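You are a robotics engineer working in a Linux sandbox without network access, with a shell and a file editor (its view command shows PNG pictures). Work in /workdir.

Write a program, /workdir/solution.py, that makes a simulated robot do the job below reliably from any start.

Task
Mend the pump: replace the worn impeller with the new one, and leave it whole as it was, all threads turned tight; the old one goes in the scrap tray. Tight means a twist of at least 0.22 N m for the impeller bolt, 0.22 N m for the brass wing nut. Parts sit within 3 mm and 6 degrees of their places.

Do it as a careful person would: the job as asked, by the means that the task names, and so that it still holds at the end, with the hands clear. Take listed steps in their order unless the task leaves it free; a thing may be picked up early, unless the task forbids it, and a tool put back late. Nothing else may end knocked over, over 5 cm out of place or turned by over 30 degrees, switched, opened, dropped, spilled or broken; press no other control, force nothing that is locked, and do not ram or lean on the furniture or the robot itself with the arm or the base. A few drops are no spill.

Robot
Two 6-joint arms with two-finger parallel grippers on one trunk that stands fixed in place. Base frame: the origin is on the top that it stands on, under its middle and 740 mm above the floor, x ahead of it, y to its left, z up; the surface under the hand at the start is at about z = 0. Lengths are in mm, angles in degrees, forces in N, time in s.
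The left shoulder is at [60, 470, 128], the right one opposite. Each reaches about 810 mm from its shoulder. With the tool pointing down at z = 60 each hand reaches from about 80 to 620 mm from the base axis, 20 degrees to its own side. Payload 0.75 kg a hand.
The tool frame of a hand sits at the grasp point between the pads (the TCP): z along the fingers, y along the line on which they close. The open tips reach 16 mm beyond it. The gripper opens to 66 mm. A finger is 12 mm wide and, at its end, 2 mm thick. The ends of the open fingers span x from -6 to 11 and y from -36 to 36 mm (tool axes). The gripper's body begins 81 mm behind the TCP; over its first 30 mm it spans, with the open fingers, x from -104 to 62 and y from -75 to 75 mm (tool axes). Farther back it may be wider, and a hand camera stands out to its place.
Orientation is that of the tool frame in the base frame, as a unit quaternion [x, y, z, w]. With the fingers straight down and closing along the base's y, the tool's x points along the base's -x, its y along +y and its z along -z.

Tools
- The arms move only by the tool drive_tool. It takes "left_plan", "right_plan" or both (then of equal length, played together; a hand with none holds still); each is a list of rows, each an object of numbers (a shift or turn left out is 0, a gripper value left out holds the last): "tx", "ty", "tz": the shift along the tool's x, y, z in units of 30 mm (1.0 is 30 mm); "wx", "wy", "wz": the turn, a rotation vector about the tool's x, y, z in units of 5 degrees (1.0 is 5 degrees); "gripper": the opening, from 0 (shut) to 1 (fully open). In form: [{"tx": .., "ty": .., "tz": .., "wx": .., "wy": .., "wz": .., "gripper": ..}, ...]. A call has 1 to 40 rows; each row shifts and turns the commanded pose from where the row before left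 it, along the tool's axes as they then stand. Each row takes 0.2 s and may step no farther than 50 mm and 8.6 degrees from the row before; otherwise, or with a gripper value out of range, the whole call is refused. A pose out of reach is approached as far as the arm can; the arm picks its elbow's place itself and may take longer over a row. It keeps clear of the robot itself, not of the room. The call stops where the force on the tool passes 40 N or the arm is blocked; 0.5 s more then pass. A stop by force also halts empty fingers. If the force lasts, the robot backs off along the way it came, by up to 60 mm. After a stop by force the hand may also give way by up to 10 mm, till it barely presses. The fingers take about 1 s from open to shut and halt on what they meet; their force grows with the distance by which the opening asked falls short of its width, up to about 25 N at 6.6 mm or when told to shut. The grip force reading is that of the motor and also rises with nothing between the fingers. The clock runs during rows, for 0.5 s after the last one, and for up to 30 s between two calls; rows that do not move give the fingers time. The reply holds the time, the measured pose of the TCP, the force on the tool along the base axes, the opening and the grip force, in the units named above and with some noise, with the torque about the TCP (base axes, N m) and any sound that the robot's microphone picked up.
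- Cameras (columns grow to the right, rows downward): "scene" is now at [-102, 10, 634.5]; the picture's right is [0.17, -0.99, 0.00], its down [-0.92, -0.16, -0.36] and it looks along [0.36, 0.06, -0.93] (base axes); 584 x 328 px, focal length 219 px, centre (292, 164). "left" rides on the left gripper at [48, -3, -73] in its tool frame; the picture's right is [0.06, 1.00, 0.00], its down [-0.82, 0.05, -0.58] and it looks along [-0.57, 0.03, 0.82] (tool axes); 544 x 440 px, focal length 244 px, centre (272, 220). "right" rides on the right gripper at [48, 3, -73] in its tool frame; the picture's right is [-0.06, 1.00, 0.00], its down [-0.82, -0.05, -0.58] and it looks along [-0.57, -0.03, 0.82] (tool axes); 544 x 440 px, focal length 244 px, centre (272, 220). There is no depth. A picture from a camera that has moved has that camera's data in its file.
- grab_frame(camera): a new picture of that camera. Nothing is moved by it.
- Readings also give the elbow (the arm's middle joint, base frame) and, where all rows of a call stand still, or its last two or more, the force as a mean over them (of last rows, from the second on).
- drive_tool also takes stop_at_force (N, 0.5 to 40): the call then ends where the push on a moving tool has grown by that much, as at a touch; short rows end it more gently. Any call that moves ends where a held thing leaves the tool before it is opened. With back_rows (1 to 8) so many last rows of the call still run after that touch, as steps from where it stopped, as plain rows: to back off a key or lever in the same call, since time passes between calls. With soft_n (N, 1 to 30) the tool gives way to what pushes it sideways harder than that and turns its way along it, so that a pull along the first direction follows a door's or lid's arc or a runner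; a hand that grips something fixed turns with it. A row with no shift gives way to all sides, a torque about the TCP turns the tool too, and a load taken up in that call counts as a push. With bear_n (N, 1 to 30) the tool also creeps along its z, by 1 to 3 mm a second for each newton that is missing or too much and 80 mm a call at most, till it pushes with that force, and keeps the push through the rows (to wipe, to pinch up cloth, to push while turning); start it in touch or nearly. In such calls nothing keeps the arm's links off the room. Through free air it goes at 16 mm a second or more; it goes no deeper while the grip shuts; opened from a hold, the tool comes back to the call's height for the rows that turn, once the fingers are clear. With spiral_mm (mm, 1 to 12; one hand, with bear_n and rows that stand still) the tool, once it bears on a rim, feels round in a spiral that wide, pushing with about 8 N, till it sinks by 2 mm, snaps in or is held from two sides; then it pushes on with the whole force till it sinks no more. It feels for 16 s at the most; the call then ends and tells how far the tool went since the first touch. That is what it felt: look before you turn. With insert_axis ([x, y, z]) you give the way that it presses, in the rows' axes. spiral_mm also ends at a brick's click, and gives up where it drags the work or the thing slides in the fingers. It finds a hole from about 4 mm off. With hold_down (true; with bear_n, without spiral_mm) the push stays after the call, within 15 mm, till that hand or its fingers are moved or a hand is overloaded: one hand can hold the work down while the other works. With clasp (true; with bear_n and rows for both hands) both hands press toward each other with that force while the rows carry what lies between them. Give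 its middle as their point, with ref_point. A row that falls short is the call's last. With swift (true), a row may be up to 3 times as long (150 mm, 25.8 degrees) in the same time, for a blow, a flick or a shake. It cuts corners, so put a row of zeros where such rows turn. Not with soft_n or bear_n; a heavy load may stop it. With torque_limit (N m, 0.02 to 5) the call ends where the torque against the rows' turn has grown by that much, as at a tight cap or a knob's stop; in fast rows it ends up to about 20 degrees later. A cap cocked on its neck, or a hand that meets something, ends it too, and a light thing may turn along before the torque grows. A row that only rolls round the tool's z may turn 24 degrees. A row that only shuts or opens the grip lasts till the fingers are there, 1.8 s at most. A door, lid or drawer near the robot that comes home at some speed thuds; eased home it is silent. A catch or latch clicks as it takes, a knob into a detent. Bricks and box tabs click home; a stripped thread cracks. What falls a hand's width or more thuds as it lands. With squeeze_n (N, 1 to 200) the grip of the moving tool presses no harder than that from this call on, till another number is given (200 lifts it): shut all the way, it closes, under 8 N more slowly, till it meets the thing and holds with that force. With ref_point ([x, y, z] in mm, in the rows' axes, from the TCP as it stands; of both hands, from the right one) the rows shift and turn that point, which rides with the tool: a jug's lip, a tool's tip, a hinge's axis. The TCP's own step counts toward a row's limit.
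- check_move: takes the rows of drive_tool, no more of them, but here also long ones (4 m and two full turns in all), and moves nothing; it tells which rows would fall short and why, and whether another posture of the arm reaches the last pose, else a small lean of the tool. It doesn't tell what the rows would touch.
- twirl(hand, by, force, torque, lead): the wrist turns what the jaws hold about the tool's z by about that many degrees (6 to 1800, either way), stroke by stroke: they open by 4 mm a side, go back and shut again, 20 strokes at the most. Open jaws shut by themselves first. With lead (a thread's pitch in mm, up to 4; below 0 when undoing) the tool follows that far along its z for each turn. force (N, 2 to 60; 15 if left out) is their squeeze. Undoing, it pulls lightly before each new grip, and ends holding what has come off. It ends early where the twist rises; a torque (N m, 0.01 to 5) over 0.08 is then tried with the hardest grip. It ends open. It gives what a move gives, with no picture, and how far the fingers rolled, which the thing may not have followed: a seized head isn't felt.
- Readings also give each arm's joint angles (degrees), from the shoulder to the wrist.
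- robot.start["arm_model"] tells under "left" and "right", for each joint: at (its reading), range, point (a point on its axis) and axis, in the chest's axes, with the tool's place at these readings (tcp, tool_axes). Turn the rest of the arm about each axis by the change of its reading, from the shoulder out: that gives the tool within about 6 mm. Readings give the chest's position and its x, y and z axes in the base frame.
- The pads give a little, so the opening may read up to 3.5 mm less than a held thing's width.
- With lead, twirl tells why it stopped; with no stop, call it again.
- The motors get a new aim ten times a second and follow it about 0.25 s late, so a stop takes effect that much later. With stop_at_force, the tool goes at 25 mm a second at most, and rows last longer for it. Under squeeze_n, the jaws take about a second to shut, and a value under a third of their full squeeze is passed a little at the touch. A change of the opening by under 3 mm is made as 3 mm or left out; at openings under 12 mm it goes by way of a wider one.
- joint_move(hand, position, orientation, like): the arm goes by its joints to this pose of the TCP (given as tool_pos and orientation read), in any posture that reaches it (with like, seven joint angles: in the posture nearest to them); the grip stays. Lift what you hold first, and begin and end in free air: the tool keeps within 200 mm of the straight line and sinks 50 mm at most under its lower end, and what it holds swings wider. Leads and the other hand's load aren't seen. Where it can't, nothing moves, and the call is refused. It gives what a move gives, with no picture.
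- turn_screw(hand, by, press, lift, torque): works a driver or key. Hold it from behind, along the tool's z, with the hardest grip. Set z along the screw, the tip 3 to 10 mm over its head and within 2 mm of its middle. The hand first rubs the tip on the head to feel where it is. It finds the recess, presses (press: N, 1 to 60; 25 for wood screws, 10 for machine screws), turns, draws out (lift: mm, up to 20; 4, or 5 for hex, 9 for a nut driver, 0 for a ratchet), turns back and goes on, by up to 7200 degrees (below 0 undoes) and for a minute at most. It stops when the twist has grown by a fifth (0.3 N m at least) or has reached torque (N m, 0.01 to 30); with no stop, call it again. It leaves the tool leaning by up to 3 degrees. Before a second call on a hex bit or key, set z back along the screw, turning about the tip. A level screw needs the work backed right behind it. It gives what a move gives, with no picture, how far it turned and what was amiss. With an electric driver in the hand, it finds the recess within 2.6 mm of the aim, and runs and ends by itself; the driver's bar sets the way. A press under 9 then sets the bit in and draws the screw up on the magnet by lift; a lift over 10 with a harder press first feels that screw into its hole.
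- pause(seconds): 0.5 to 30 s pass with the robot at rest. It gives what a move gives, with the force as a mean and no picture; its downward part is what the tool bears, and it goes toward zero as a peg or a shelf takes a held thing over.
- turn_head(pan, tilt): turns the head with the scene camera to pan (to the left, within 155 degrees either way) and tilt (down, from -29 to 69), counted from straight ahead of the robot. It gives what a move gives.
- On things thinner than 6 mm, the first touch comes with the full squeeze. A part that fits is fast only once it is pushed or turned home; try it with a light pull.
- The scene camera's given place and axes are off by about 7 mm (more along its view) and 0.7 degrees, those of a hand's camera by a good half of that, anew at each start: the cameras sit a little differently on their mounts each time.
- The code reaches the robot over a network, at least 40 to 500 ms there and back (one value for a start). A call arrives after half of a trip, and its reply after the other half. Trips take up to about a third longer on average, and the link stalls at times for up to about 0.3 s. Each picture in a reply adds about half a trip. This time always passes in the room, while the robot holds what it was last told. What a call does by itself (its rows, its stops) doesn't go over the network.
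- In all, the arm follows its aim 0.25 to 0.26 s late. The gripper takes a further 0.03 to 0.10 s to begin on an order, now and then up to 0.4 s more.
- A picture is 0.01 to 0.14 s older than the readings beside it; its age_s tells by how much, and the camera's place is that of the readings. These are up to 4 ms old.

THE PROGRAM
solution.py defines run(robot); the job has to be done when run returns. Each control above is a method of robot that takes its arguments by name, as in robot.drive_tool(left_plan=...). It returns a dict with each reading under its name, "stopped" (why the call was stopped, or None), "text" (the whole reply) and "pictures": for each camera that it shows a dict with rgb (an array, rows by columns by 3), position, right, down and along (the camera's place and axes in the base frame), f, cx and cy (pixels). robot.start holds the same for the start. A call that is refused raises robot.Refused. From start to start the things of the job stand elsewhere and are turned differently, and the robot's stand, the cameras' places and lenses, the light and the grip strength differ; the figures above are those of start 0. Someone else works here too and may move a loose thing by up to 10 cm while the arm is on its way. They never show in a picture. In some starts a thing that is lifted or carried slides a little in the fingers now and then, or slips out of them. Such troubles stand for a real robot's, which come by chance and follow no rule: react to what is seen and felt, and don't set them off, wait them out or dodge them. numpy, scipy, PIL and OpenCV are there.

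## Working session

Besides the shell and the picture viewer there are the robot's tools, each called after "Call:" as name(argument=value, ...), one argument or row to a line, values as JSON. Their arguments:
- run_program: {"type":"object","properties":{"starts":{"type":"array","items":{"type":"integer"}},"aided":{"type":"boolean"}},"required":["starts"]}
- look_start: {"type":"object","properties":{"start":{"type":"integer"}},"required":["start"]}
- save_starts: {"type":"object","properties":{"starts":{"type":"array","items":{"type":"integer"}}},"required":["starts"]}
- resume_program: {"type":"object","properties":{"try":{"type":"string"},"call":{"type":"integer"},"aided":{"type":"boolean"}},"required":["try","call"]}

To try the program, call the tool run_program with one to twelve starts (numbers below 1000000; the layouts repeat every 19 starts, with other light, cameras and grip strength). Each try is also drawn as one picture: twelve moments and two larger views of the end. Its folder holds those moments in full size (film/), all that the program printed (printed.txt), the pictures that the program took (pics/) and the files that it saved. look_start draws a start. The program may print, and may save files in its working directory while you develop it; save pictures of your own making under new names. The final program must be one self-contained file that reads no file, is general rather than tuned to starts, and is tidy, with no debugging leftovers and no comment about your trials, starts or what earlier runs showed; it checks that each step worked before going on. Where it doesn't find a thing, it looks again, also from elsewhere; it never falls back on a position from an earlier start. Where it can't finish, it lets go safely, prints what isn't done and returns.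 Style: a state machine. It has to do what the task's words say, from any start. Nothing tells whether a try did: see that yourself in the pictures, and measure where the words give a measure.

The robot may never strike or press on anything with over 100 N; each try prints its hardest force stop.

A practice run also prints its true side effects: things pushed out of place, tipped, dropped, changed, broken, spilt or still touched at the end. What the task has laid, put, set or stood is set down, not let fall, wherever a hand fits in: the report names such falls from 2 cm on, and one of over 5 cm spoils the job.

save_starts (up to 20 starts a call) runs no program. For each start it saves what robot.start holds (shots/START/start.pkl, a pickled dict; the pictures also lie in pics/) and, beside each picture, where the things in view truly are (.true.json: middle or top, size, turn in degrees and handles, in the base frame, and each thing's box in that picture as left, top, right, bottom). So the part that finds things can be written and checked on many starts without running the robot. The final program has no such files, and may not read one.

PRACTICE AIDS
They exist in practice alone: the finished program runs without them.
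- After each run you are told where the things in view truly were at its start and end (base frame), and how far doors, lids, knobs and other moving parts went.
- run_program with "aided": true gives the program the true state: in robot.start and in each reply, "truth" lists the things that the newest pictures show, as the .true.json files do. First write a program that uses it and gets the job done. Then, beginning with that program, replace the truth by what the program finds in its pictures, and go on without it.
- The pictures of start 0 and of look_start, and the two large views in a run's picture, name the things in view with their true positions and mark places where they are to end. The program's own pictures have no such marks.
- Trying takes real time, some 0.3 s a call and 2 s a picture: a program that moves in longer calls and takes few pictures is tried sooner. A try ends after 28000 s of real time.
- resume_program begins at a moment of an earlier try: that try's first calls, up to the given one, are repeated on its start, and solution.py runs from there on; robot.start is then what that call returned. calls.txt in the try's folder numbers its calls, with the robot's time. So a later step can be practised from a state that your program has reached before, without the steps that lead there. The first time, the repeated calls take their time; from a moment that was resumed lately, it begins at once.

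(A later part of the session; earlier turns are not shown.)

```bash
cd /workdir && cat src/d_parts.py
```

```text
# ---------------------------------------------------------------- the parts


class Part:
    """A loose part: how it is seen and gripped, where it was seen last, and how it sits in the hand if it is held."""

    GRIP_HEIGHT = 0.0       # of the pads above the part's origin
    PAD = np.zeros(3)       # the point of the hand that goes there
    LEAN = 0.0
    YAWS = range(0, 360, 15)
    OPENING, WIDTH = 52.0, 0.0
    STAND = 0.0             # its origin's height when it stands on the bench
    ROOM = 45.0             # the free radius that it needs there
    CRUISE = 215.0          # the height at which the hand clears everything with it
    COLOUR, RADIUS, MIDDLE, FILL = "brass", 0.0, 0.0, (0.0, 0.0)    # the patch of colour that it makes
    OBLONG = False          # whether that patch shows how it is turned
    GUIDED = 0.0            # the height above its seat from which the shaft or the studs lead it
    ASKEW = (0, 0, 0)       # how far it may be turned about x, y and z to go over them
    TIPS = (0,)             # the angles by which it may tip between the pads

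    def __init__(self, name, arm, T):
        self.name, self.arm, self.pose = name, arm, T
        self.held, self.lost, self.misses = None, False, 0

    def grasp(self, yaw):
        """The hand's pose in the part's frame."""
        return hand(UP * self.GRIP_HEIGHT, yaw, self.LEAN) @ pose(-self.PAD)

    def grip_point(self):
        return self.pose[:3, 3] + UP * self.GRIP_HEIGHT

    def is_gripped(self):
        return self.arm.shut and abs(self.arm.opening() - self.WIDTH) < 2.5

    def spot(self, view, span, centre):
        """Finds the part roughly, by its colour, at the height where it was and within a span of a centre."""
        centre = np.r_[centre[:2], self.pose[2, 3] + self.MIDDLE]
        T, fill = view.locate(self.COLOUR, centre, span, self.RADIUS, 1 + span / 150)
        note('  spot', self.name, T[:3, 3], fill)  # DEV
        require(self.FILL[0] < fill < self.FILL[1], f"the {self.name} is not to be seen")
        self.pose = upright(T[:3, 3] - UP * self.MIDDLE, bearing((T if self.OBLONG else self.pose)[:3, 0]))

    def see(self, view, span=5.0):
        """Finds the part exactly: in the hand, within a short span of where it was, or by colour within a long one."""
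        if self.held is not None:
            self.pose = self.arm.tool() @ self.held
        if span > 30:
            self.spot(view, span, self.pose[:3, 3])
        T, share = self.align(view, min(span, 24), span > 30)
        note('  see', self.name, T[:3, 3], round(bearing(T[:3, 0])), round(tilt(T), 1), 'd', gap(self.pose, T)[:3], float(share))  # DEV
        require(share > 1, f"the {self.name} is not where it was expected")
        self.pose = T
        if self.held is not None:
            self.held = inverse(self.arm.tool()) @ T
        return T

    def glance(self, view, span=5.0):
        """Sees the part if it can, and else leaves it where it is thought to be."""
        with suppress(Trouble):
            self.see(view, span)
        return self.pose

    def raised(self, span):
        """The poses to try at different heights. A held part may have slid down and tipped in the fingers."""
        if self.held is None:
            return [shift(z=z) @ self.pose for z in np.linspace(-span / 3, span / 3, 5)]
        pivot = self.arm.tool() @ pose(self.PAD)
        tips = [pivot @ pose(turn=rot([0, angle, 0])) @ inverse(pivot) for angle in self.TIPS]
        return [tip @ shift(z=z) @ self.pose for z in range(0, -11, -2) for tip in tips]

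    def align(self, view, span, any_yaw):
        """Fits the part's shape. Gives its pose, and how well it matches (1 is just enough)."""
        raise NotImplementedError


class Strainer(Part):
    GRIP_HEIGHT, OPENING, WIDTH = 18.0, 66.0, 31.1
    COLOUR, RADIUS, MIDDLE, FILL = "grey", 82.0, -6.0, (0.55, 1.2)
    STAND, ROOM, CRUISE = 34.0, 76.0, 225.0
    GUIDED, ASKEW, TIPS = 4.0, (3, 3, 1.3), (0, -5, 5, -10, 10)

    def align(self, view, span, any_yaw):
        yaws = range(-90, 90, 3) if any_yaw else range(-6, 7, 2)
        guesses = [T @ spin(yaw) for T in self.raised(span) for yaw in yaws]
        T = search([view.hole_rating(HOLES)], guesses, span, 1.5)
        for _ in range(2):
            T, share = fit([(view, STRAINER)], T, [30, 30, 30, 5, 5, 5])
        return T, share / 0.3


class Fastener(Part):
    """A threaded part that the fingers spin by half turns."""

    HALF_TURNS = 13         # from tight to free
    PITCH = 1.0
    SINK = 0.0              # the share of its rise by which the fingers take it deeper
    undone = 0              # half turns

    def rise(self):
        return self.PITCH / 2 * np.clip(self.undone, 0, self.HALF_TURNS)

    def grip_point(self):
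        return super().grip_point() - UP * self.SINK * self.rise()

    def count_half_turn(self, way):
        before = self.rise()
        self.undone += way
        self.pose = shift(z=self.rise() - before) @ self.pose


class Nut(Fastener):
    GRIP_HEIGHT, PAD, OPENING, WIDTH = 19.5, np.array([1, 0, 0]), 52.0, 14.6
    YAWS, ROOM = (0, 180), 40.0
    RADIUS, MIDDLE, FILL = 22.0, 12.0, (0.12, 0.7)
    PITCH, SINK = 1.25, 0.35

    def is_tight(self, twist):
        """The reading has the wrist's friction in it."""
        return twist > 0.58

    def align(self, view, span, any_yaw):
        if self.held is None:
            guesses = [self.pose @ spin(yaw) for yaw in (range(-30, 31, 10) if self.arm.shut else range(-90, 90, 10))]
            slack = [5, 5, 0.5 if self.pose[2, 3] < 50 else 0.1, 0.1, 0.1, 30]
        else:
            yaws = bearing(self.arm.tool()[:3, 0]) + np.arange(-30, 31, 10)
            places = [T[:3, 3] for T in self.raised(span)]
            places += [self.pose[:3, 3] - way * self.arm.tool()[:3, 0] for way in (5, 9)]
            guesses = [upright(place, yaw) for place in places for yaw in yaws]
            slack = [0.1, 0.1, 3, 2, 2, 30]
        T, overlap = view.match(NUT, "brass", guesses, slack)
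        return T, overlap / (0.6 if self.held is None and T[2, 3] > 50 else 0.7)


class FallenNut(Part):
    """A nut on its side, taken by its wing tips. Its frame is on the bench under them, with x away from the hub."""

    GRIP_HEIGHT, PAD, OPENING, WIDTH = 2.0, np.array([0, 0, 13]), 58.0, 37.5
    YAWS = (0, 180)
    RADIUS, MIDDLE, FILL = 22.0, 5.0, Nut.FILL
    SOLID = [apply(shift(-16.2, 0, 10.5) @ pose(turn=rot([0, 112, 0])) @ spin(90), piece) for piece in NUT]

    def align(self, view, span, any_yaw):
        guesses = [self.pose @ shift(-x) @ spin(yaw) @ shift(7) for x in (0, 7) for yaw in range(0, 360, 15)]
        T, overlap = view.match(self.SOLID, "brass", guesses, [9, 9, 0.01, 0.01, 0.01, 30])
        return T, overlap / 0.65


class NutToTip(FallenNut):
    """The same, taken with the hand leaning back, which leaves room to tip it forward onto its base."""

    YAWS, LEAN, PAD = (0,), -30.0, np.array([-3, 0, 13])


class Impeller(Part):
    GRIP_HEIGHT, PAD, LEAN, OPENING, WIDTH = 10.5, np.array([4, 0, 11.5]), 22.0, 37.0, 25.3
    YAWS = range(9, 360, 60)    # the fingers go down between the vanes
    RADIUS, MIDDLE, FILL = 40.0, 6.0, (0.6, 1.25)
    GUIDED, ASKEW, TIPS = 10.0, (3, 3, 180), (0, -7, 7, -14, 14)

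    def raised(self, span):
        """A wide search allows for it having stuck on the shaft, cocked, at any height."""
        if self.held is not None or self.pose[2, 3] < 50 or span < 20:
            return super().raised(span)
        level = [at_height(levelled(self.pose), IMPELLER_SEAT + z) for z in range(-4, 23, 2)]
        return level + [T @ pose(turn=rot(7 * heading(yaw))) for T in level[7:] for yaw in range(0, 360, 45)]

    def align(self, view, span, any_yaw):
        T = search([view.edge_rating(IMPELLER)], self.raised(span), span, 0.8)
        T, share = fit([(view, IMPELLER)], T, [5, 5, 4, 3, 3, 0.1] if self.held is not None else [5, 5, 4, 1, 1, 0.1])
        if self.held is None:
            T = search([view.edge_rating(VANES)], [T @ spin(yaw) for yaw in range(-30, 30, 2)], 0, 1)
        ring = view.project(apply(T, circle(28, 5, 48)[:, :3]))
        tint = np.average(view.sample(view.colour(self.COLOUR), ring), weights=view.sample(view.clear, ring) + 1e-6)
        note('  tint', float(tint))  # DEV
        return T, min(share / 0.4, tint / 0.15)


class WornImpeller(Impeller):
    COLOUR = "rust"


class Bolt(Fastener):
    GRIP_HEIGHT, OPENING, WIDTH = 4.8, 34.0, 18.4
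    COLOUR, RADIUS, MIDDLE, FILL = "steel", 10.0, -6.0, (0.6, 1.25)
    SINK, STAND = 0.75, 22.0

    def is_tight(self, twist):
        """Finger-tight will do. The fingers slip off the round collar soon after it has come home."""
        return twist > (0.14 if self.undone > 2 else 0.095)

    def align(self, view, span, any_yaw):
        if self.held is None:
            steps = np.arange(-span, span + 0.1, 3)
            guesses, slack = [shift(x, y) @ self.pose for x in steps for y in steps], [5, 5, 0.1, 0.1, 0.1, 0.1]
        else:
            guesses, slack = self.raised(span), [0.1, 0.1, 3, 0.1, 0.1, 0.1]
        T, overlap = view.match(BOLT, "steel", guesses, slack)
        return T, overlap / 0.65


class Key(Part):
    GRIP_HEIGHT, LEAN, OPENING, WIDTH = 106.5, 30.0, 45.0, 13.9
    YAWS, CRUISE = (0, 180), 280.0
    COLLAR = 85.3           # where the yellow begins, above the tip
    COLOUR, RADIUS, MIDDLE, FILL = "yellow", 42.0, 108.0, (0.07, 0.6)
    OBLONG = True

    def slide(self):
        """How far the middle of the held key's handle is from between the pads."""
        return np.linalg.norm(apply(self.held, UP * self.GRIP_HEIGHT))

    def align(self, view, span, any_yaw):
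        if self.held is None:
            T, overlap = view.match(KEY_HANDLE, "brass", [self.pose], [9, 9, 0.5, 0.1, 0.1, 10])
            return T, overlap / 0.75
        grip = self.pose @ shift(z=self.GRIP_HEIGHT)
        bar, overlap = view.match(KEY_BAR, "brass", [shift(z=z) @ grip for z in range(-18, 7, 3)], [3, 3, 8, 2, 4, 2])
        view.hide(KEY_BAR, bar)
        grip = pose(bar[:3, 3], grip[:3, :3])
        swings = [grip @ pose(turn=rot([a, b, 0])) @ shift(z=-self.GRIP_HEIGHT)
                  for a in np.arange(-7, 7.1, 0.5) for b in np.arange(-10, 10.1, 0.6)]
        T = search([view.edge_rating(view.facing(KEY_SHAFT, self.pose))], swings, 0, 1)
        T, share, end_share = self.fit_shaft([view], T, 0.5)
        return T, min(overlap / 0.8, share / 0.35, end_share / 0.4)

    def align_from_aside(self, views):
        """Finds the held key in views from several sides: its height by its yellow collar, its tip by its shaft."""
        felt, heights, collars = self.arm.tool() @ self.held, np.arange(62, 105, 0.5), []
        for view in views:
            across = np.arange(-10, 11)[:, None] * heading(bearing(view.camera[:3, 3] - felt[:3, 3]) + 90)
            widths = view.chart("yellow", apply(felt, heights[:, None] * UP)[:, None] + across).sum(1)
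            collars.append(heights[np.argmax(widths > 4)])
        ratings = [view.edge_rating(view.facing(KEY_SHAFT, felt)) for view in views]
        guesses = [felt @ shift(z=np.median(collars) - self.COLLAR + z) for z in np.arange(-3, 3.1, 0.6)]
        T, share, _ = self.fit_shaft(views, search(ratings, guesses, 14, 0.7), 2)
        require(share > 0.45, "the key's shaft is not to be seen")
        return T

    def fit_shaft(self, views, T, slide):
        """Fits the shaft of the held key, which may swing and slide in the grip. Also gives the shares that match."""
        down = np.r_[0, 0, -self.GRIP_HEIGHT, np.zeros(7)]
        sights = [(view, view.facing(KEY_SHAFT, T) + down) for view in views]
        grip, share = fit(sights, T @ shift(z=self.GRIP_HEIGHT), [slide] * 3 + [4, 4, 0.1], (3, 3, 2, 2, 2), 1)
        T = grip @ shift(z=-self.GRIP_HEIGHT)
        end_share = fit([(view, view.facing(KEY_END, T)) for view in views], T, [0.001] * 6, (2,), 1)[1]
        note('  shaft', float(share), float(end_share))  # DEV
        return T, share, end_share


class Tray(Part):
    STAND = TRAY_FLOOR
    COLOUR, RADIUS, MIDDLE, FILL = "red", 68.0, 18.0, (0.6, 1.3)

    def align(self, view, span, any_yaw):
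        steps = np.linspace(-span, span, 5)
        guesses = [upright(self.pose[:3, 3] + [x, y, 0], yaw) for x in steps for y in steps for yaw in range(0, 90, 10)]
        T, overlap = view.match(TRAY, "red", guesses, [9, 9, 0.02, 0.01, 0.01, 10])
        return T, overlap / 0.7
```

```bash
cd /workdir && cat src/a_geometry.py src/b_view.py
```

```text
"""Mends the pump: opens it, swaps the worn impeller for the new one and closes it again.

Lengths are in mm, angles in degrees, forces in N and torques in N m, all in the base frame unless said otherwise.
"""
from collections import Counter
from contextlib import suppress

import cv2
import numpy as np
from scipy.optimize import least_squares
from scipy.spatial.transform import Rotation

UP = np.array([0.0, 0.0, 1.0])
DOWN = np.diag([-1.0, 1.0, -1.0])


class Trouble(Exception):
    """A step did not work out."""


FAILURES = (Trouble, ValueError, cv2.error)     # the last two come of fits to useless pictures


def note(*a): pass  # DEV


def require(condition, complaint):
    if not condition:
        raise Trouble(complaint)


# ---------------------------------------------------------------- geometry


def rot(vector):
    return Rotation.from_rotvec(vector, degrees=True).as_matrix()


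def rotvec(matrix):
    return Rotation.from_matrix(matrix).as_rotvec(degrees=True)


def pose(position=(0, 0, 0), turn=None):
    T = np.eye(4)
    T[:3, 3] = position
    if turn is not None:
        T[:3, :3] = turn
    return T


def shift(x=0.0, y=0.0, z=0.0):
    return pose((x, y, z))


def spin(angle):
    return pose(turn=rot(UP * angle))


def inverse(T):
    return pose(-T[:3, :3].T @ T[:3, 3], T[:3, :3].T)


def apply(T, points):
    return np.asarray(points, float) @ T[:3, :3].T + T[:3, 3]


def gap(A, B):
    """Shift and rotation vector, in the outer axes, that take pose A to pose B."""
    return np.r_[B[:3, 3] - A[:3, 3], rotvec(B[:3, :3] @ A[:3, :3].T)]


def nudge(T, step):
    return pose(T[:3, 3] + step[:3], rot(step[3:]) @ T[:3, :3])


def wrap(angle, period=360.0):
    return (angle + period / 2) % period - period / 2


def bearing(vector):
    return np.degrees(np.arctan2(vector[1], vector[0]))


def heading(angle):
    return rot(UP * angle)[:, 0]


def apart(a, b):
    """The level distance between places."""
    return np.linalg.norm(np.asarray(a)[..., :2] - np.asarray(b)[..., :2], axis=-1)


def tilt(T):
    return np.degrees(np.arccos(np.clip(T[2, 2], -1, 1)))


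def upright(position, yaw):
    return pose(position) @ spin(yaw)


def levelled(T):
    return upright(T[:3, 3], bearing(T[:3, 0]))


def at_height(T, z):
    return shift(z=z - T[2, 3]) @ T


def hand(position, yaw, lean=0.0):
    """The hand pointing down and, by the lean, forward in the direction yaw."""
    return pose(position, rot(UP * yaw) @ DOWN @ rot([0, -lean, 0]))


def as_rows(step):
    """A step in the tool's axes, as rows for drive_tool that are short enough."""
    turn = rotvec(step[:3, :3])
    count = int(max(np.linalg.norm(step[:3, 3]) / 48, np.linalg.norm(turn) / 8.4)) + 1
    parts = [rot(-turn * k / count) @ step[:3, 3] / count for k in range(count)]
    names = ("tx", "ty", "tz", "wx", "wy", "wz")
    return [dict(zip(names, map(float, np.r_[part / 30, turn / count / 5]))) for part in parts]


# ---------------------------------------------------------------- shapes
# An outline is an array of edge points: place, tangent, outward direction and polarity
# (+1: brighter outside, -1: darker outside, 0: either). A solid is a list of convex point clouds.


def circle(radius, z, count, centre=(0, 0), polarity=0):
    a = (np.arange(count) + 0.5) * 2 * np.pi / count
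    out = np.stack([np.cos(a), np.sin(a), np.zeros(count)], 1)
    return np.hstack([out * radius + [*centre, z], np.cross(UP, out), out, np.full((count, 1), polarity)])


def segment(a, b, count, out, polarity=0):
    a, b = np.array(a, float), np.array(b, float)
    t = (np.arange(count)[:, None] + 0.5) / count
    rest = np.r_[(b - a) / np.linalg.norm(b - a), out, polarity]
    return np.hstack([a + t * (b - a), np.tile(rest, (count, 1))])


def vane(turn):
    """Both upper edges of one of the impeller's swept vanes."""
    spine = np.array([radius * heading(turn - 27 + 2.15 * radius) + UP * 9.5 for radius in range(17, 40, 2)])
    across = np.cross(UP, np.diff(spine, axis=0))
    across *= 1.2 / np.linalg.norm(across, axis=1, keepdims=True)
    return np.vstack([segment(a + s * n, b + s * n, 1, s * n)
                      for a, b, n in zip(spine, spine[1:], across) for s in (1, -1)])


def cylinder(radius, bottom, top, chamfer=0.0):
    rings = ((radius - chamfer, bottom), (radius, bottom + chamfer), (radius, top - chamfer), (radius - chamfer, top))
    return np.vstack([circle(r, z, 24)[:, :3] for r, z in rings])


def rounded_box(size, radius, z):
    ball = np.vstack([circle(np.cos(a), np.sin(a), 16)[:, :3] for a in np.radians([-80, -55, -30, -8, 8, 30, 55, 80])])
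    return np.sign(ball) * (np.array(size) / 2 - radius) + radius * ball + UP * z


def finger_outline(opening):
    parts, y = [], opening / 2
    for s in (1, -1):
        parts += [segment((1, s * (y + 0.15), 15.3), (7.8, s * (y + 0.2), 15.5), 14, (0, -s, 1), 1),
                  segment((-1.2, s * (y + 0.25), 13.4), (-10.78, s * (y + 2.81), -14), 24, (-1, -s, 0), 1),
                  segment((9.7, s * (y + 2.08), 13.55), (13.34, s * (y + 9.65), -4), 24, (1, 0, 0), 1)]
    return np.vstack(parts)


def finger_solid(opening):
    finger = np.array([(-25, 6, -55), (-1.2, 0, 13.4), (1, 0, 15.6), (8, 0, 15.6), (9.9, 2, 13.6),
                       (13.5, 9.7, -4), (21, 25, -38), (-25, 70, -55)]) + [0, opening / 2, 0]
    return [finger, finger * [1, -1, 1]]


# Origins: the strainer's top face, the housing's top face, the impeller's and the nut's underside,
# the bolt's top and the key's tip. The studs, the wings and the key's handle lie along x.
HOLES = np.array([radius * heading(360 * k / count) for radius, count in ((26.42, 12), (37.58, 18), (48.8, 22))
                  for k in range(count) if count != 22 or k % 11])
STRAINER = np.vstack([circle(82, 0, 120, polarity=1)] + [circle(2.75, 0, 8, hole[:2], 1) for hole in HOLES])
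IMPELLER = np.vstack([circle(40, 3, 80), circle(13, 19.5, 40), circle(6.2, 20, 20, polarity=1)])
VANES = np.vstack([vane(turn) for turn in range(0, 360, 60)])
BOLT = [cylinder(10.15, -12, -6.3, 0.8), cylinder(4.8, -7, 0, 0.3)]
KEY_HOLE = circle(3.1, -1.2, 24, polarity=1)
KEY_END = circle(2.3, 0.2, 40)[np.r_[:6, 34:40]]
KEY_SHAFT = np.vstack([segment((0, s * 2.5, 50), (0, s * 2.5, 2), 30, (0, s, 0), 1) for s in (1, -1)] + [KEY_END])
STUD_END = np.vstack([segment((0, s * 4.1, 0.5), (0, s * 4.1, 8), 8, (0, s, 0), -1) for s in (1, -1)]
                     + [circle(4.1, 0, 24, polarity=-1)[np.r_[:5, 19:24]], circle(3.2, 12, 24, polarity=-1)[8:16]])
KEY_BAR = [rounded_box((78, 15, 20), 4.7, 0)]
KEY_HANDLE = [KEY_BAR[0] + UP * 106.5, cylinder(4.5, 86, 98)]
WING = np.array([(x, y, z) for x, z in ((6, 1), (6, 8), (13.6, 21), (16, 21), (19.5, 20), (19.5, 15)) for y in (-2, 2)])
NUT = [cylinder(8, 0.5, 10.2, 0.8), WING, WING * [-1, 1, 1]]
TRAY = [np.array([(x, y, z) for x in (-62.5, 62.5) for y in (-62.5, 62.5) for z in (-4, 26)])]
PUMP_BULK = [rounded_box((206, 174, 20), 1, 10), cylinder(90, 0, 167)]
IMPELLER_BULK = [cylinder(41, 0, 11), cylinder(14, 0, 21)]

STRAINER_TOP = 142.0    # heights above the bench
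HOUSING_TOP = 108.0
IMPELLER_SEAT = 98.0
BOLT_TOP = 131.0
BLOCK_TOP = 34.0
KEY_TIP = 4.0
TRAY_FLOOR = 4.0
STUD_TOP = 153.0
STUD = 62.0             # from the pump's axis
BOARD = (98.0, 82.0)    # how far the board under the pump reaches, along and across the studs
POLE = np.array([0.0, 0.0, 35.0, 700.0])    # the trunk: x, y, radius, top


# ---------------------------------------------------------------- pictures


def camera_pose(picture):
    u, _, vt = np.linalg.svd(np.array([picture["right"], picture["down"], picture["along"]], float).T)
    return pose(picture["position"], u @ vt)


def level_grid(x_range, y_range, z, cell):
    x, y = np.meshgrid(np.arange(*x_range, cell), np.arange(*y_range, cell), indexing="ij")
    return np.dstack([x, y, np.full(x.shape, float(z))])


class View:
    """A picture with its camera's pose. Colours are judged against that of the wooden bench."""

    def __init__(self, picture, camera, wood=None):
        self.rgb = picture["rgb"]  # DEV
        self.camera = camera
        self.focal = picture["f"]
        self.centre = np.array([picture["cx"], picture["cy"]])
        self.log = cv2.GaussianBlur(np.log(picture["rgb"].astype(np.float32) + 12), (0, 0), 0.7)
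        self.clear = np.pad(np.ones(np.array(self.log.shape[:2]) - 6, np.float32), 3)
        tint = np.dstack([self.log.mean(2), self.log[..., 0] - self.log[..., 1], self.log[..., 1] - self.log[..., 2]])
        if wood is None:
            bench = self.sample(tint, self.project(level_grid((0, 400), (-350, 350), 0, 8))).reshape(-1, 3)
            wood = np.median(bench[bench[:, 2] >= np.median(bench[:, 2]) - 0.1], 0)
        self.wood = wood
        self.light, self.red, self.yellow = np.moveaxis(tint - wood, 2, 0)

    def colour(self, name):
        """How far each pixel has the named colour, from 0 to 1."""
        margin = {"brass": lambda: np.minimum(self.yellow - 0.22, 0.35 - self.red),
                  "yellow": lambda: self.yellow - 0.7,
                  "red": lambda: np.minimum(self.red - 0.6, 0.1 - self.yellow),
                  "rust": lambda: np.minimum(self.red - 0.2, 0.6 - self.red + np.minimum(self.yellow + 0.05, 0)),
                  "grey": lambda: np.minimum(-0.12 - self.light, 0.18 - np.hypot(self.red + 0.17, self.yellow + 0.27)),
                  "steel": lambda: 0.2 - np.hypot(self.red + 0.17, self.yellow + 0.27),
                  "paper": lambda: np.minimum(self.light - 0.05, -0.08 - self.red),
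                  "wood": lambda: 0.14 - np.hypot(1.4 * self.red, self.yellow)}[name]()
        return np.clip(0.5 + margin / 0.15, 0, 1).astype(np.float32)

    def project(self, points):
        p = apply(inverse(self.camera), points)
        return self.centre + self.focal * p[..., :2] / np.maximum(p[..., 2:], 1)

    @staticmethod
    def sample(image, pixels):
        uv = (pixels.reshape(-1, pixels.shape[-2], 2) - 0.5).astype(np.float32)
        values = cv2.remap(image, uv, None, cv2.INTER_LINEAR, borderMode=cv2.BORDER_REPLICATE)
        return values.reshape(pixels.shape[:-1] + image.shape[2:])

    def chart(self, colour, grid):
        """A colour's mask laid out on a level grid."""
        return self.sample(self.colour(colour) * self.clear, self.project(grid))

    def locate(self, colour, centre, span, radius, cell=2.0):
        """The fullest round patch of a colour at the height of centre: its middle, filled share and long axis."""
        size = span + radius
        grid = level_grid(centre[0] + np.array([-size, size]), centre[1] + np.array([-size, size]), centre[2], cell)
        mask = self.chart(colour, grid)
        ticks = np.arange(-1.5 * radius // cell, 1.5 * radius // cell + 2) * cell
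        distance = np.hypot(*np.meshgrid(ticks, ticks)) / radius
        disc = (distance < 1) / np.sum(distance < 1)
        score = cv2.filter2D(mask, -1, disc - 0.5 * disc.max() * ((distance > 1.2) & (distance < 1.5)),
                             borderType=cv2.BORDER_CONSTANT)
        middle = grid.reshape(-1, 3)[np.argmax(score - (apart(grid, centre) > span))]
        for _ in range(3):
            weight = (mask * (apart(grid, middle) < 1.1 * radius)).ravel() + 1e-9
            middle = np.average(grid.reshape(-1, 3), 0, weight)
        axis = np.linalg.eigh(np.cov(grid.reshape(-1, 3).T, aweights=weight))[1][:, -1]
        return upright(middle, bearing(axis)), weight.sum() * cell ** 2 / (np.pi * radius ** 2)

    def paint(self, solid, T, corner, size, fine=4):
        """A solid's silhouette in a window of the picture."""
        canvas = np.zeros((size[1] * fine, size[0] * fine), np.uint8)
        for piece in solid:
            uv = np.clip(((self.project(apply(T, piece)) - corner) * fine - 0.5) * 16, -1e6, 1e6)
            cv2.fillConvexPoly(canvas, cv2.convexHull(uv.round().astype(np.int32)), 255, cv2.LINE_8, 4)
        return cv2.resize(canvas, tuple(map(int, size)), interpolation=cv2.INTER_AREA).astype(np.float32) / 255

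    def hide(self, solid, T):
        covered = self.paint(solid, T, np.zeros(2), self.clear.shape[::-1], 1)
        self.clear = self.clear * (1 - cv2.dilate(covered, np.ones((3, 3))))

    def match(self, solid, colour, guesses, slack):
        """Fits a solid's silhouette to a colour, from the best of the guesses. Gives its pose and the overlap."""
        uv = self.project(np.vstack([apply(T, np.vstack(solid)) for T in guesses]))
        limit = np.array(self.clear.shape[::-1])
        corner = np.clip(uv.min(0) - 14, 0, limit - 8).astype(int)
        size = np.clip(uv.max(0) + 14, corner + 8, limit).astype(int) - corner
        window = np.s_[corner[1]:corner[1] + size[1], corner[0]:corner[0] + size[0]]
        mask, clear = self.colour(colour)[window], self.clear[window]
        rims = cv2.findContours((mask > 0.5).astype(np.uint8), cv2.RETR_EXTERNAL, cv2.CHAIN_APPROX_SIMPLE)[0]
        if len(solid) == 1:
            rims = [cv2.convexHull(rim) for rim in rims]
        mask = np.maximum(mask, cv2.erode(cv2.drawContours(np.zeros(mask.shape, np.uint8), rims, -1, 1, -1), None))

        def misfit(T, blur, fine=4):
            return cv2.GaussianBlur((self.paint(solid, T, corner, size, fine) - mask) * clear, (0, 0), blur).ravel()

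        T = prior = min(guesses, key=lambda guess: np.sum(misfit(guess, 2, 1) ** 2))
        stiffness = np.diag(0.5 / np.asarray(slack, float) ** 2)
        for blur in (4, 4, 3, 2, 2, 1.2, 1.2, 1.2):
            J = np.array([(misfit(nudge(T, e), blur) - misfit(nudge(T, -e), blur)) / (2 * e.sum())
                          for e in np.diag([0.3, 0.3, 0.3, 1, 1, 1])])
            T = nudge(T, np.linalg.solve(J @ J.T + stiffness, stiffness @ gap(T, prior) - J @ misfit(T, blur)))
        drawn = self.paint(solid, T, corner, size)
        nearby = clear * cv2.dilate(drawn, np.ones((13, 13)))
        self.matched = (solid, T)  # DEV
        return T, np.sum(np.minimum(drawn, mask) * clear) / max(np.sum(np.maximum(drawn, mask) * nearby), 30)

    def trace(self, outline, T):
        """The outline's points in space and in the picture, and their outward normals there."""
        points = apply(T, outline[:, :3])
        uv = self.project(points)
        along, out = (self.project(points + 0.05 * outline[:, k:k + 3] @ T[:3, :3].T) - uv for k in (3, 6))
        normal = along[:, ::-1] * [1, -1] / (np.linalg.norm(along, axis=1, keepdims=True) + 1e-12)
        return points, uv, normal * np.where((normal * out).sum(1) < 0, -1, 1)[:, None]

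    def facing(self, outline, T):
        """The outline of a round thing, turned about its axis so that its x points at the camera."""
        turn = rot(UP * bearing(apply(inverse(T), self.camera[:3, 3])))
        return np.hstack([(outline[:, :9].reshape(-1, 3) @ turn.T).reshape(-1, 9), outline[:, 9:]])

    def edges(self, uv, normal, polarity, reach):
        """How far along each normal the likeliest edge lies, and whether there is one."""
        s = np.arange(-reach - 1, reach + 1.01, 0.5)
        values = self.sample(self.log, uv[:, None] + normal[:, None] * s[:, None])
        step, s = values[:, 2:] - values[:, :-2], s[1:-1]
        strength = np.where(polarity[:, None] != 0, polarity[:, None] * step.mean(2), np.sqrt((step ** 2).mean(2)))
        inner = strength[:, 1:-1]
        peak = (inner >= strength[:, 2:]) & (inner > strength[:, :-2])
        k = np.argmax(peak * inner * np.exp(-0.5 * (s[1:-1] / reach) ** 2), 1) + 1
        i = np.arange(len(uv))
        a, b, c = strength[i, k - 1], strength[i, k], strength[i, k + 1]
        return s[k] + 0.25 * (a - c) / np.minimum(a - 2 * b + c, -1e-6), peak[i, k - 1] & (b > 0.03)

    def edge_rating(self, outline):
        """A function that tells how well an outline lies on edges, for a pose and many shifts of it."""
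        smooth = cv2.GaussianBlur(self.log, (0, 0), 1.0)
        slopes = [cv2.Sobel(smooth, cv2.CV_32F, *d) / 8 * self.clear[..., None] for d in ((1, 0), (0, 1))]

        def rate(T, shifts):
            points, _, normal = self.trace(outline, T)
            uv = self.project(points + shifts)
            rise = sum(self.sample(slope, uv) * normal[:, k:k + 1] for k, slope in enumerate(slopes))
            rise = np.where(outline[:, 9] != 0, rise.mean(2) * outline[:, 9], np.sqrt((rise ** 2).mean(2)))
            return np.clip(rise, -0.1, 0.1).mean(1)

        return rate

    def hole_rating(self, holes):
        """A function that tells how well a pattern of holes lies on small dark spots."""
        dark = cv2.morphologyEx(self.light, cv2.MORPH_BLACKHAT, np.ones((15, 15)))
        dark = cv2.GaussianBlur(np.minimum(dark, 0.6) * self.clear, (0, 0), 1.5)
        return lambda T, shifts: self.sample(dark, self.project(apply(T, holes) + shifts)).mean(1)

    def measure(self, outline, T, reach):
        """For each point of an outline: its shift per unit of motion, its way to an edge, if it is found and seen."""
        points, uv, normal = self.trace(outline, T)
        offset, found = self.edges(uv, normal, outline[:, 9], reach)
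        motions = [np.tile(e, (len(uv), 1)) for e in np.eye(3)]
        motions += [np.radians(np.cross(e, points - T[:3, 3])) for e in np.eye(3)]
        J = np.array([((self.project(points + 0.01 * m) - uv) * normal).sum(1) * 100 for m in motions]).T
        return J, offset, found, self.sample(self.clear, uv) > 0.99


def search(ratings, guesses, span, step):
    """Slides each guessed pose over a grid of level shifts; gives the one that is rated best."""
    grid = level_grid((-span, span + 0.01), (-span, span + 0.01), 0, step).reshape(-1, 1, 3)
    scores = np.array([sum(rate(T, grid) for rate in ratings) for T in guesses])
    guess, cell = np.unravel_index(scores.argmax(), scores.shape)
    return pose(grid[cell, 0]) @ guesses[guess]


def fit(sights, T, slack, reaches=(4, 3, 2, 2, 1.5, 1.5), bloom=0.001):
    """Draws a thing's outline onto the edges in each (view, outline). Gives its pose and the share that matches.

    Blur may make the thing look thinner or thicker by about `bloom` pixels."""
    prior, stiffness, step = T, np.diag(0.5 / np.r_[slack, bloom] ** 2), np.zeros(7)
    for reach in reaches:
        J, offset, found, seen = map(np.concatenate, zip(*[view.measure(edge, T, reach) for view, edge in sights]))
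        J, step[:6] = np.c_[J, np.ones(len(J))], 0
        for _ in range(6):
            weight = found * seen / (1 + ((offset - J @ step) * 4 / reach) ** 2) ** 2
            step = np.linalg.solve(J.T @ (J * weight[:, None]) + stiffness,
                                   J.T @ (weight * offset) + stiffness @ np.r_[gap(T, prior), 0])
        T = nudge(T, step[:6])
    fit.bloom = step[6]  # DEV
    matched = found & seen & (abs(offset - J @ step) < 0.7)
    k = 0  # DEV
    for view, edge in sights: view.__dict__.setdefault('fits', []).append((edge, T, matched[k:k + len(edge)])); k += len(edge)  # DEV
    return T, matched.sum() / max(seen.sum(), 0.25 * len(seen))
```

```bash
cd /workdir && cat src/c_arm.py
```

```text
# ---------------------------------------------------------------- the robot


class Link:
    """The robot and its latest readings."""

    def __init__(self, robot):
        self.robot = robot
        self.reading = dict(robot.start)

    def call(self, name, **arguments):
        try:
            reply = getattr(self.robot, name)(**arguments)
        except self.robot.Refused as refusal:
            raise Trouble(f"{name} was refused: {refusal}")
        self.reading.update(reply)
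        return reply

    def picture(self, camera):
        return self.call("grab_frame", camera=camera)["pictures"][camera]


class Arm:
    """One arm. Its poses are corrected for the joints' zero errors, its moves for their stiction."""

    JOINTS = [0, 1, 3, 4, 5, 6]
    WRIST = 200.0                                               # behind the TCP
    BEND = 28.0                                                 # of the elbow, at the least, for fine work
    STIFFNESS = np.array([2.5, 2.4, 4.0, 0.7, 1.5, 0.2])        # N m per degree
    PLAY = np.array([0.15, 0.9, 0.4, 0.15, 0.18, 0.25])         # how far a moving joint trails its aim
    TRUST = np.array([0.15, 0.6, 0.3, 0.3, 0.3, 0.2])           # weight of the felt against the reckoned lead
    FINE = np.array([0.06, 0.08, 0.08, 0.12, 0.12, 0.3])        # the least turn that is worth asking for
    BODY = np.array([(0, y, -96, 26) for y in (-62, -30, 0, 30, 62)]    # the gripper as balls: centre and radius
                    + [(0, s * 42, -52, 20) for s in (1, -1)] + [(3, s * 32, -18, 13) for s in (1, -1)]
                    + [(55, 0, -84, 24), (-78, 0, -135, 32), (0, 0, -150, 45), (0, 0, -200, 50)], float)

    def __init__(self, link, side):
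        self.link, self.side = link, side
        self.sign = 1 if side == "left" else -1
        model = link.reading["arm_model"][side]
        chest = pose(link.reading["chest position"], np.array(link.reading["chest axes"]).T)
        axes = np.array(model["axis"])[self.JOINTS] @ chest[:3, :3].T
        self.axes = axes / np.linalg.norm(axes, axis=1, keepdims=True)
        self.points = apply(chest, np.array(model["point"])[self.JOINTS])
        self.limits = np.array(model["range"])[self.JOINTS]
        self.zero = np.array(model["at"])[self.JOINTS]
        self.home = chest @ pose(model["tcp"], Rotation.from_matrix(np.array(model["tool_axes"]).T).as_matrix())
        self.shoulder = self.points[1]
        self.bias = np.zeros(6)
        self.aim, self.play = None, self.PLAY
        self.mount = inverse(self.reported()) @ camera_pose(link.reading["pictures"][side])
        self.wood, self.shut = None, False

    # ---- where it is

    def read(self, name):
        return np.array(self.link.reading[f"{self.side}_{name}"])

    def opening(self):
        return float(self.read("opening"))

    def twist(self):
        """The torque with which the hand turns things anticlockwise, as seen from above."""
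        return -float(self.read("ft_torque")[2])

    def reported(self):
        return pose(self.read("tool_pos"), Rotation.from_quat(self.read("orientation")).as_matrix())

    def kinematics(self, q):
        """The tool's pose at joint angles q, and its change per degree of each joint."""
        T, axes, points = np.eye(4), [], []
        for axis, point, turn in zip(self.axes, self.points, rot(self.axes * (q - self.zero)[:, None])):
            axes.append(T[:3, :3] @ axis)
            points.append(apply(T, point))
            T = T @ pose(point - turn @ point, turn)
        T = T @ self.home
        return T, np.hstack([np.radians(np.cross(axes, T[:3, 3] - np.array(points))), axes]).T

    def angles(self):
        """The true joint angles: the rounded readings, refined by the reported pose, plus the zero errors."""
        q = self.read("joint angles")[self.JOINTS]
        T, J = self.kinematics(q)
        weighted = J.T / np.repeat([0.06, 0.04], 3) ** 2
        return q + np.linalg.solve(weighted @ J + np.eye(6) / 0.04 ** 2, weighted @ gap(T, self.reported())) + self.bias

    def tool(self):
        return self.kinematics(self.angles())[0]

    def azimuth(self, position):
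        return bearing(position - self.shoulder)

    def lead(self):
        """How far each joint's aim is ahead of the joint, from the motors' torques and from what was asked."""
        T, J = self.kinematics(self.angles())
        at_wrist = np.degrees(J[:3].T) + np.cross(J[3:].T, -self.WRIST * T[:3, 2])
        torques = np.r_[at_wrist[:3] @ self.read("contact_force") / 1000, J[3:, 3:].T @ self.read("ft_torque")]
        felt = -torques / self.STIFFNESS
        if self.aim is None:
            return felt
        reckoned = self.aim - self.angles()
        return reckoned + self.TRUST * (felt - reckoned)

    # ---- what it sees

    def view(self):
        view = View(self.link.picture(self.side), self.tool() @ self.mount, self.wood)
        view.hide(finger_solid(self.opening()), self.tool())
        return view

    def find_mount(self):
        """Finds where the hand's camera truly sits, from the open fingers over the bare bench."""
        picture = self.link.picture(self.side)
        wood = View(picture, self.tool() @ self.mount, np.zeros(3))
        column, row = wood.centre.astype(int)
        between = np.s_[row - 100:row + 60, column - 45:column + 45]
        self.wood = np.array([np.median(channel[between]) for channel in (wood.light, wood.red, wood.yellow)])
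        view, outline = View(picture, self.mount, self.wood), finger_outline(self.opening())
        T = search([view.edge_rating(outline)], [shift(z=z) for z in range(-14, 15, 2)], 12, 0.6)
        T, share = fit([(view, outline)], T, [6, 6, 6, 0.3, 0.3, 0.3])
        note('mount', self.side, gap(np.eye(4), T), share, self.wood)  # DEV
        if share > 0.6:
            self.mount = inverse(T) @ self.mount
        return share > 0.6

    # ---- where it can go

    def solve(self, target, q):
        """The joint angles near q for a pose, or None."""
        for _ in range(30):
            T, J = self.kinematics(q)
            error = gap(T, target)
            if np.abs(error).max() < 0.005:
                return q
            step = np.linalg.solve(J.T @ J + 1e-4 * np.eye(6), J.T @ error)
            q = q + step * min(1, 20 / np.abs(step).max())
        return None

    def allows(self, q, margin):
        return np.all((q - self.bias > self.limits[:, 0] + margin) & (q - self.bias < self.limits[:, 1] - margin))

    def posture(self, target, margin=1.0):
        """The joint angles for a pose, with the elbow up, or None where the arm cannot take it."""
        azimuth = self.azimuth(target[:3, 3])
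        turn = wrap(bearing(-target[:3, 0]) - azimuth)
        q = self.solve(target, np.array([-self.sign * azimuth, 10, 80, 0, 90, self.sign * turn]))
        if q is None:
            return None
        q[5] = wrap(q[5] - self.bias[5]) + self.bias[5]
        return q if self.allows(q, margin) else None

    def drawn_in(self, T):
        """The pose, brought toward the shoulder as far as it takes for the elbow to stay bent."""
        for way in range(0, 80, 8):
            nearer = pose(-way * heading(self.azimuth(T[:3, 3]))) @ T
            q = self.posture(nearer)
            if q is not None and q[2] > self.BEND - 5:
                return nearer
        return T

    def clearance(self, T, obstacles):
        """How far the gripper at T keeps from upright cylinders (x, y, radius, top), and the forearm from the trunk."""
        balls = np.c_[apply(T, self.BODY[:, :3]), self.BODY[:, 3]][:, None]
        gaps = np.maximum(apart(balls, obstacles) - obstacles[:, 2], balls[..., 2] - obstacles[:, 3]) - balls[..., 3]
        forearm = np.linspace(balls[-1, 0, :3], self.shoulder, 20)
        return np.r_[gaps.min(0), apart(forearm, POLE).min() - POLE[2] - 35]

    def between_hands(self, *poses):
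        """How far two grippers at these poses keep from each other."""
        one, other = (apply(T, self.BODY[:, :3]) for T in poses)
        return np.min(np.linalg.norm(one[:, None] - other, axis=2) - self.BODY[:, 3:] - self.BODY[:, 3])

    def line(self, q, target, pace):
        """Joint angles along the straight line from q to a pose, a row apart; the wrist rolls within its range."""
        start, end = self.kinematics(q)[0], self.posture(target, -2)
        require(end is not None, f"a place is out of the {self.side} arm's reach")
        lean = np.cross(start[:3, 2], target[:3, 2])
        size = np.linalg.norm(lean)
        lean *= np.degrees(np.arctan2(size, start[:3, 2] @ target[:3, 2])) / (size + 1e-12)
        way = np.r_[target[:3, 3] - start[:3, 3], lean]
        swing = np.linalg.norm(lean) + abs(end[5] - q[5] - end[0] + q[0])
        count = int(np.ceil(max(np.linalg.norm(way[:3]) / pace, swing / 6.0, 1)))
        path, first = [], q
        for k in range(1, count + 1):
            q = self.solve(nudge(start, way * k / count), q)
            require(q is not None and self.allows(np.r_[q[:5], 0], -2), f"a way leaves the {self.side} arm's reach")
            path.append(np.r_[q[:5], first[5] + (end[5] - first[5]) * k / count])
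        return path

    # ---- how it moves

    def drive(self, rows, **options):
        """Plays rows. Gives whether a torque limit ended them; any other stop is a trouble."""
        stopped = self.link.call("drive_tool", **{f"{self.side}_plan": rows}, **options)["stopped"]
        if stopped:
            note('   STOP', stopped)  # DEV
            self.aim = None
            require("torque_limit" in options and "torque" in stopped, stopped)
        return bool(stopped)

    def move(self, *targets, pace=35.0, rest=0, pressing=False):
        """Goes through poses on straight lines, leading each joint by its stiction in the way that it is to turn.

        A greater lead that a joint has is kept, unless it comes from pressing on something."""
        path = [self.angles()]
        for target in targets:
            path += self.line(path[-1], target, pace)
        anchor, turned, lead, way = path[0].copy(), path[0].copy(), self.lead(), np.zeros(6)
        before, rows = self.kinematics(anchor + lead - self.bias)[0], []
        for q in path[1:]:
            moving = np.abs(q - anchor) > self.FINE
            turning = moving & (np.sign(q - anchor) != way)
            way[moving], turned[turning], anchor[moving] = np.sign(q - anchor)[moving], anchor[turning], q[moving]
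            lead = way * (self.play if pressing else np.maximum(self.play, way * lead))
            after = self.kinematics(q + lead - self.bias)[0]
            rows += as_rows(inverse(before) @ after)
            before = after
        rows += [{}] * rest
        self.aim = None
        for k in range(0, len(rows), 40):
            self.drive(rows[k:k + 40])
        dragged = (way * (self.angles() - turned) > 0.6) & (not pressing)
        self.aim = self.angles() + way * self.play
        self.play = np.where(dragged, np.clip(way * self.lead(), 0.6 * self.PLAY, 1.7 * self.PLAY), self.play)
        self.aim = np.where(dragged, self.angles() + way * self.play, path[-1] + lead)

    def travel(self, target, height):
        """Rises to a height, crosses round the trunk and comes down to a pose."""
        here = self.tool()
        way = [self.drawn_in(at_height(T, height)) if T[2, 3] < height else T for T in (here, target)]
        line = np.linspace(way[0][:3, 3], way[1][:3, 3], 21)
        nearest = np.argmin(apart(line, POLE))
        if 0 < nearest < 20 and apart(line[nearest], POLE) < 175:
            corner = np.r_[185 * heading(bearing(line[nearest] + [20, 0, 0]))[:2], line[nearest, 2]]
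            end = way[int(nearest > 10)]
            swing = rot(UP * (self.azimuth(corner) - self.azimuth(end[:3, 3])))
            way.insert(1, self.drawn_in(pose(corner, swing @ end[:3, :3])))
        self.move(*way[int(here[2, 3] >= height):], target, rest=2)

    def push(self, way):
        """Shifts the aim along the base's axes without turning it."""
        if self.aim is not None:
            self.aim = self.solve(pose(way) @ self.kinematics(self.aim)[0], self.aim)
        self.drive(as_rows(pose(self.tool()[:3, :3].T @ way)))

    def glide(self, point, goal, beyond=0.0, force=4.0, near=6.0, guided=-1.0):
        """Steers a point of the hand up or down the plumb line through goal, in steps that are shortest when near.

        From `guided` before the goal it steers no more. Goes on past goal by `beyond`, or ends where the hand
        bears with `force`. Gives how far short of the goal it is."""
        frame = rot(UP * self.azimuth(goal))
        errors, free = [(apply(self.tool(), point) - goal) @ frame], []
        way = -1 if beyond > 1 else -np.sign(errors[0][2])
        load = 0  # DEV
        while way * errors[-1][2] < beyond - 0.7 and len(errors) < 90:
            size = np.clip((-way * errors[-1][2] - near) / 3, 1, 3)
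            limit = size * np.array([0.5, 1]) * (-way * errors[-1][2] > guided)
            self.push(frame @ np.r_[np.clip(-0.6 * errors[-1][:2], -limit, limit), way * size])
            errors.append((apply(self.tool(), point) - goal) @ frame)
            load = -way * self.read("contact_force")[2]
            gained = [way * (errors[-1][2] - before[2]) for before in errors[::-1]]
            if gained[1] > 0.5:
                free.append(load)
            stalled = len(gained) > 2 and gained[2] < 0.5 * size
            bearing_with = load - (np.clip(np.median(free), 4, 13) if free else 12)
            stuck = len(gained) > 12 and gained[12] < 1 or way > 0 and self.angles()[2] < self.BEND - 10
            if stuck or bearing_with > (force if stalled else force + 8):
                break
        note('    glide', len(errors), np.median(free) if free else None, float(load), np.round(np.array(errors[-5:]).T, 1).tolist())  # DEV
        return -way * errors[-1][2]

    def relax(self):
        """Takes the strain out of the joints, so that the hand stays put when it lets go."""
        self.move(self.tool())

    def grip(self, opening):
        self.shut = opening == 0
        self.drive([{"gripper": opening / 66}, {}])
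        return self.opening()

    def roll(self, angle, pace=20.0, **options):
        """Rolls the hand about its own axis, anticlockwise from above. Gives whether a torque limit ended it."""
        count = int(np.ceil(abs(angle) / pace))
        stopped = self.drive([{"wz": -angle / count / 5}] * count, **options)
        if self.aim is not None:
            self.aim[5] = self.angles()[5] + np.sign(angle) * self.sign * self.play[5]
        return stopped


class Survey:
    """Works out the pump's place and the joints' zero errors from the hands' sightings of the pump."""

    def __init__(self, arms):
        self.arms, self.sightings = arms, []

    def add(self, arm, seen):
        """Takes in a sighting, corrects the arms and gives the pump's pose."""
        self.sightings.append((self.arms.index(arm), arm.angles() - arm.bias, inverse(arm.tool()) @ seen))
        spread = np.r_[np.tile([0.7, 0.7, 0.7, 2.5, 2.5, 2.5], 2), 50, 50, 0.7, 20]
        guess = at_height(levelled(seen), STRAINER_TOP)

        def pump_at(x):
            return nudge(guess, np.r_[x[12:15], 0, 0, x[15]])

        def misfit(x):
            errors = [gap(self.arms[k].kinematics(q + x[6 * k:6 * k + 6])[0] @ relative, pump_at(x))
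                      for k, q, relative in self.sightings]
            return np.r_[(np.array(errors) / np.repeat([0.7, 0.25], 3)).ravel(), x / spread]

        x = least_squares(misfit, np.zeros(16), method="lm").x
        for k, each in enumerate(self.arms):
            each.bias, each.aim = x[6 * k:6 * k + 6], None
        note('survey', x[:12], pump_at(x)[:3, 3], 'res', np.abs(misfit(x)[:-16]).max())  # DEV
        return pump_at(x)
```

```bash
cd /workdir && cat p2.py off.py lg.sh; ls t1*.py | tail -8; cat t103.py
```

```text
"""dev only: rehearse recoveries by letting go of a part on purpose"""
import core,numpy as np,pickle,glob
from core import pose,Trouble
# start: (state, part, offset from where it is held at that state, stop at)
S={245:('park_nut','n0',(10,-8,20),'undo_nut'),256:('park_nut','n0',(28,-22,25),'undo_nut'),257:('park_nut','n0',(0,0,30),'undo_nut'),
   258:('park_nut','n0',(-40,-15,35),'undo_nut'),259:('park_nut','n0',(40,-35,45),'undo_nut'),260:('park_nut','n0',(0,30,35),'undo_nut'),
   261:('park_nut','n0',(-20,120,35),'undo_nut'),262:('park_nut','n0',(8,3,35),'undo_nut'),263:('park_nut','n0',(60,160,35),'undo_nut'),
   264:('scrap_worn_impeller','worn',(0,-5,25),'seat_new_impeller'),265:('scrap_worn_impeller','worn',(60,-380,60),'seat_new_impeller'),
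   266:('scrap_worn_impeller','worn',(0,-140,60),'seat_new_impeller')}
def patch(job,note):
    me=job.link.reading
    def dist(n):
        r=pickle.load(open(glob.glob(f'/workdir/runs/074_start{n}/cp0000*')[0],'rb'))[0].link.reading
        return sum(np.abs(np.array(r[k])-np.array(me[k])).sum() for k in ('left_tool_pos','right_tool_pos','head pan, tilt'))
    n=min(S,key=dist); state,nm,off,until=S[n]; note('scenario',n,dist(n),S[n])
    if state is None: job.until=until; return
    orig=getattr(core.Job,state); done=[]
    def f(self):
        if done: return orig(self)
        done.append(1); part=self.nuts[0] if nm=='n0' else getattr(self,nm); arm=part.arm
        self.travel(arm,pose(off)@arm.tool()); arm.grip(part.WIDTH+8); arm.grip(0); self.until=until
        raise Trouble('rehearsed drop')
    f.__name__=state; setattr(core.Job,state,f)
if not hasattr(core,'NewImpeller'): core.NewImpeller=core.Impeller
import pickle,numpy as np
from core import *
np.set_printoptions(precision=1,suppress=True,linewidth=200)
class Fake:
    def __init__(s,n): s.start=pickle.load(open(f'/workdir/shots/{n}/start.pkl','rb'))
def arms(n=14):
    l=Link(Fake(n)); return Arm(l,'left'),Arm(l,'right')
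import glob,cv2
def raw(run):
    out={}
    for f in sorted(glob.glob(f'/workdir/runs/{run}*/v/raw*.pkl')): out.update(pickle.load(open(f,'rb')))
    return out
def mkview(r):
    rgb=cv2.imdecode(r[0],1); v=View(dict(rgb=rgb,f=r[2],cx=r[3][0],cy=r[3][1]),r[1],r[4]); v.clear=np.unpackbits(r[5])[:v.clear.size].reshape(v.clear.shape).astype(np.float32); v.truth=r[6]; return v
#!/bin/bash
# lg.sh run from_regex nlines
awk -v pat="$2" '$0 ~ pat {p=1} p' runs/$1/log.txt | sed -E 's/ +/ /g; s/; the commanded.*//' | grep -vE "${4:-^ shaft}" | cut -c1-${W:-150} | head -${3:-30}
t1.py
t100.py
t101.py
t102.py
t103.py
t104.py
from off import *
import core,re
from scipy.optimize import minimize
core.note=lambda *a:None
def after(run,st,i):
    n=int(sorted(glob.glob(f'runs/{run}/cp*{st}.pkl'))[1].split('cp')[1][:4]); R=raw(run); return mkview(R[[k for k in sorted(R) if k>n][i]])
cases=[(after('076_start259','park_nut',0),[215,105,142]),(after('075_start245','park_nut',0),[194,112,142]),(after('076_start245','park_nut',0),[203,116,142])]
for run,p in (('076_start260',[171,346,0]),('076_start261',[90,338,0])):
    R=raw(run); ks=[k for k in sorted(R) if abs(R[k][1][2,3]-150)<25 and apart(R[k][1][:3,3],np.array(p))<70]; cases.append((mkview(R[ks[0]]),p))
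base=shift(-16.2,0,10.5)@pose(turn=rot([0,112,0]))@spin(90)
def solid(x):
    cx,cz,an,a,b=x; d=np.array([np.cos(np.radians(an)),np.sin(np.radians(an))]); n=np.array([-d[1],d[0]])
    P=[np.array([cx,cz])+s*a*u*d+t*b*w*n for u,w in ((1,.45),(.5,1)) for s in(1,-1) for t in(1,-1)]
    W=np.array([(p[0],y,p[1]) for p in P for y in(-2,2)]); return [apply(base,q) for q in (NUT[0],W,W*[-1,1,1])],P
Ts=[]
for v,p in cases:
    f=FallenNut('n',None,shift(*p)); f.spot(v,20,np.array(p,float)); T,s=f.align(v,9,False); Ts.append(T); print(round(s*.65,2),T[:3,3],end='; ')
def cost(x):
    S=solid(x)[0]; return -np.mean([v.match(S,'brass',[T],[9,9,.01,.01,.01,30])[1] for (v,p),T in zip(cases,Ts)])
r=minimize(cost,[12.5,12,58,11,5.5],method='Nelder-Mead',options=dict(maxfev=150,initial_simplex=np.array([12.5,12,58,11,5.5])+np.vstack([np.zeros(5),np.diag([1,1,6,1,1])])))
print('\n',r.x,r.fun,np.round(solid(r.x)[1],1).tolist()); S=solid(r.x)[0]
print([(round(float(o),2),gap(T,T2)[[0,1,5]]) for (v,p),T in zip(cases,Ts) for T2,o in [v.match(S,'brass',[T],[9,9,.01,.01,.01,30])]])
```

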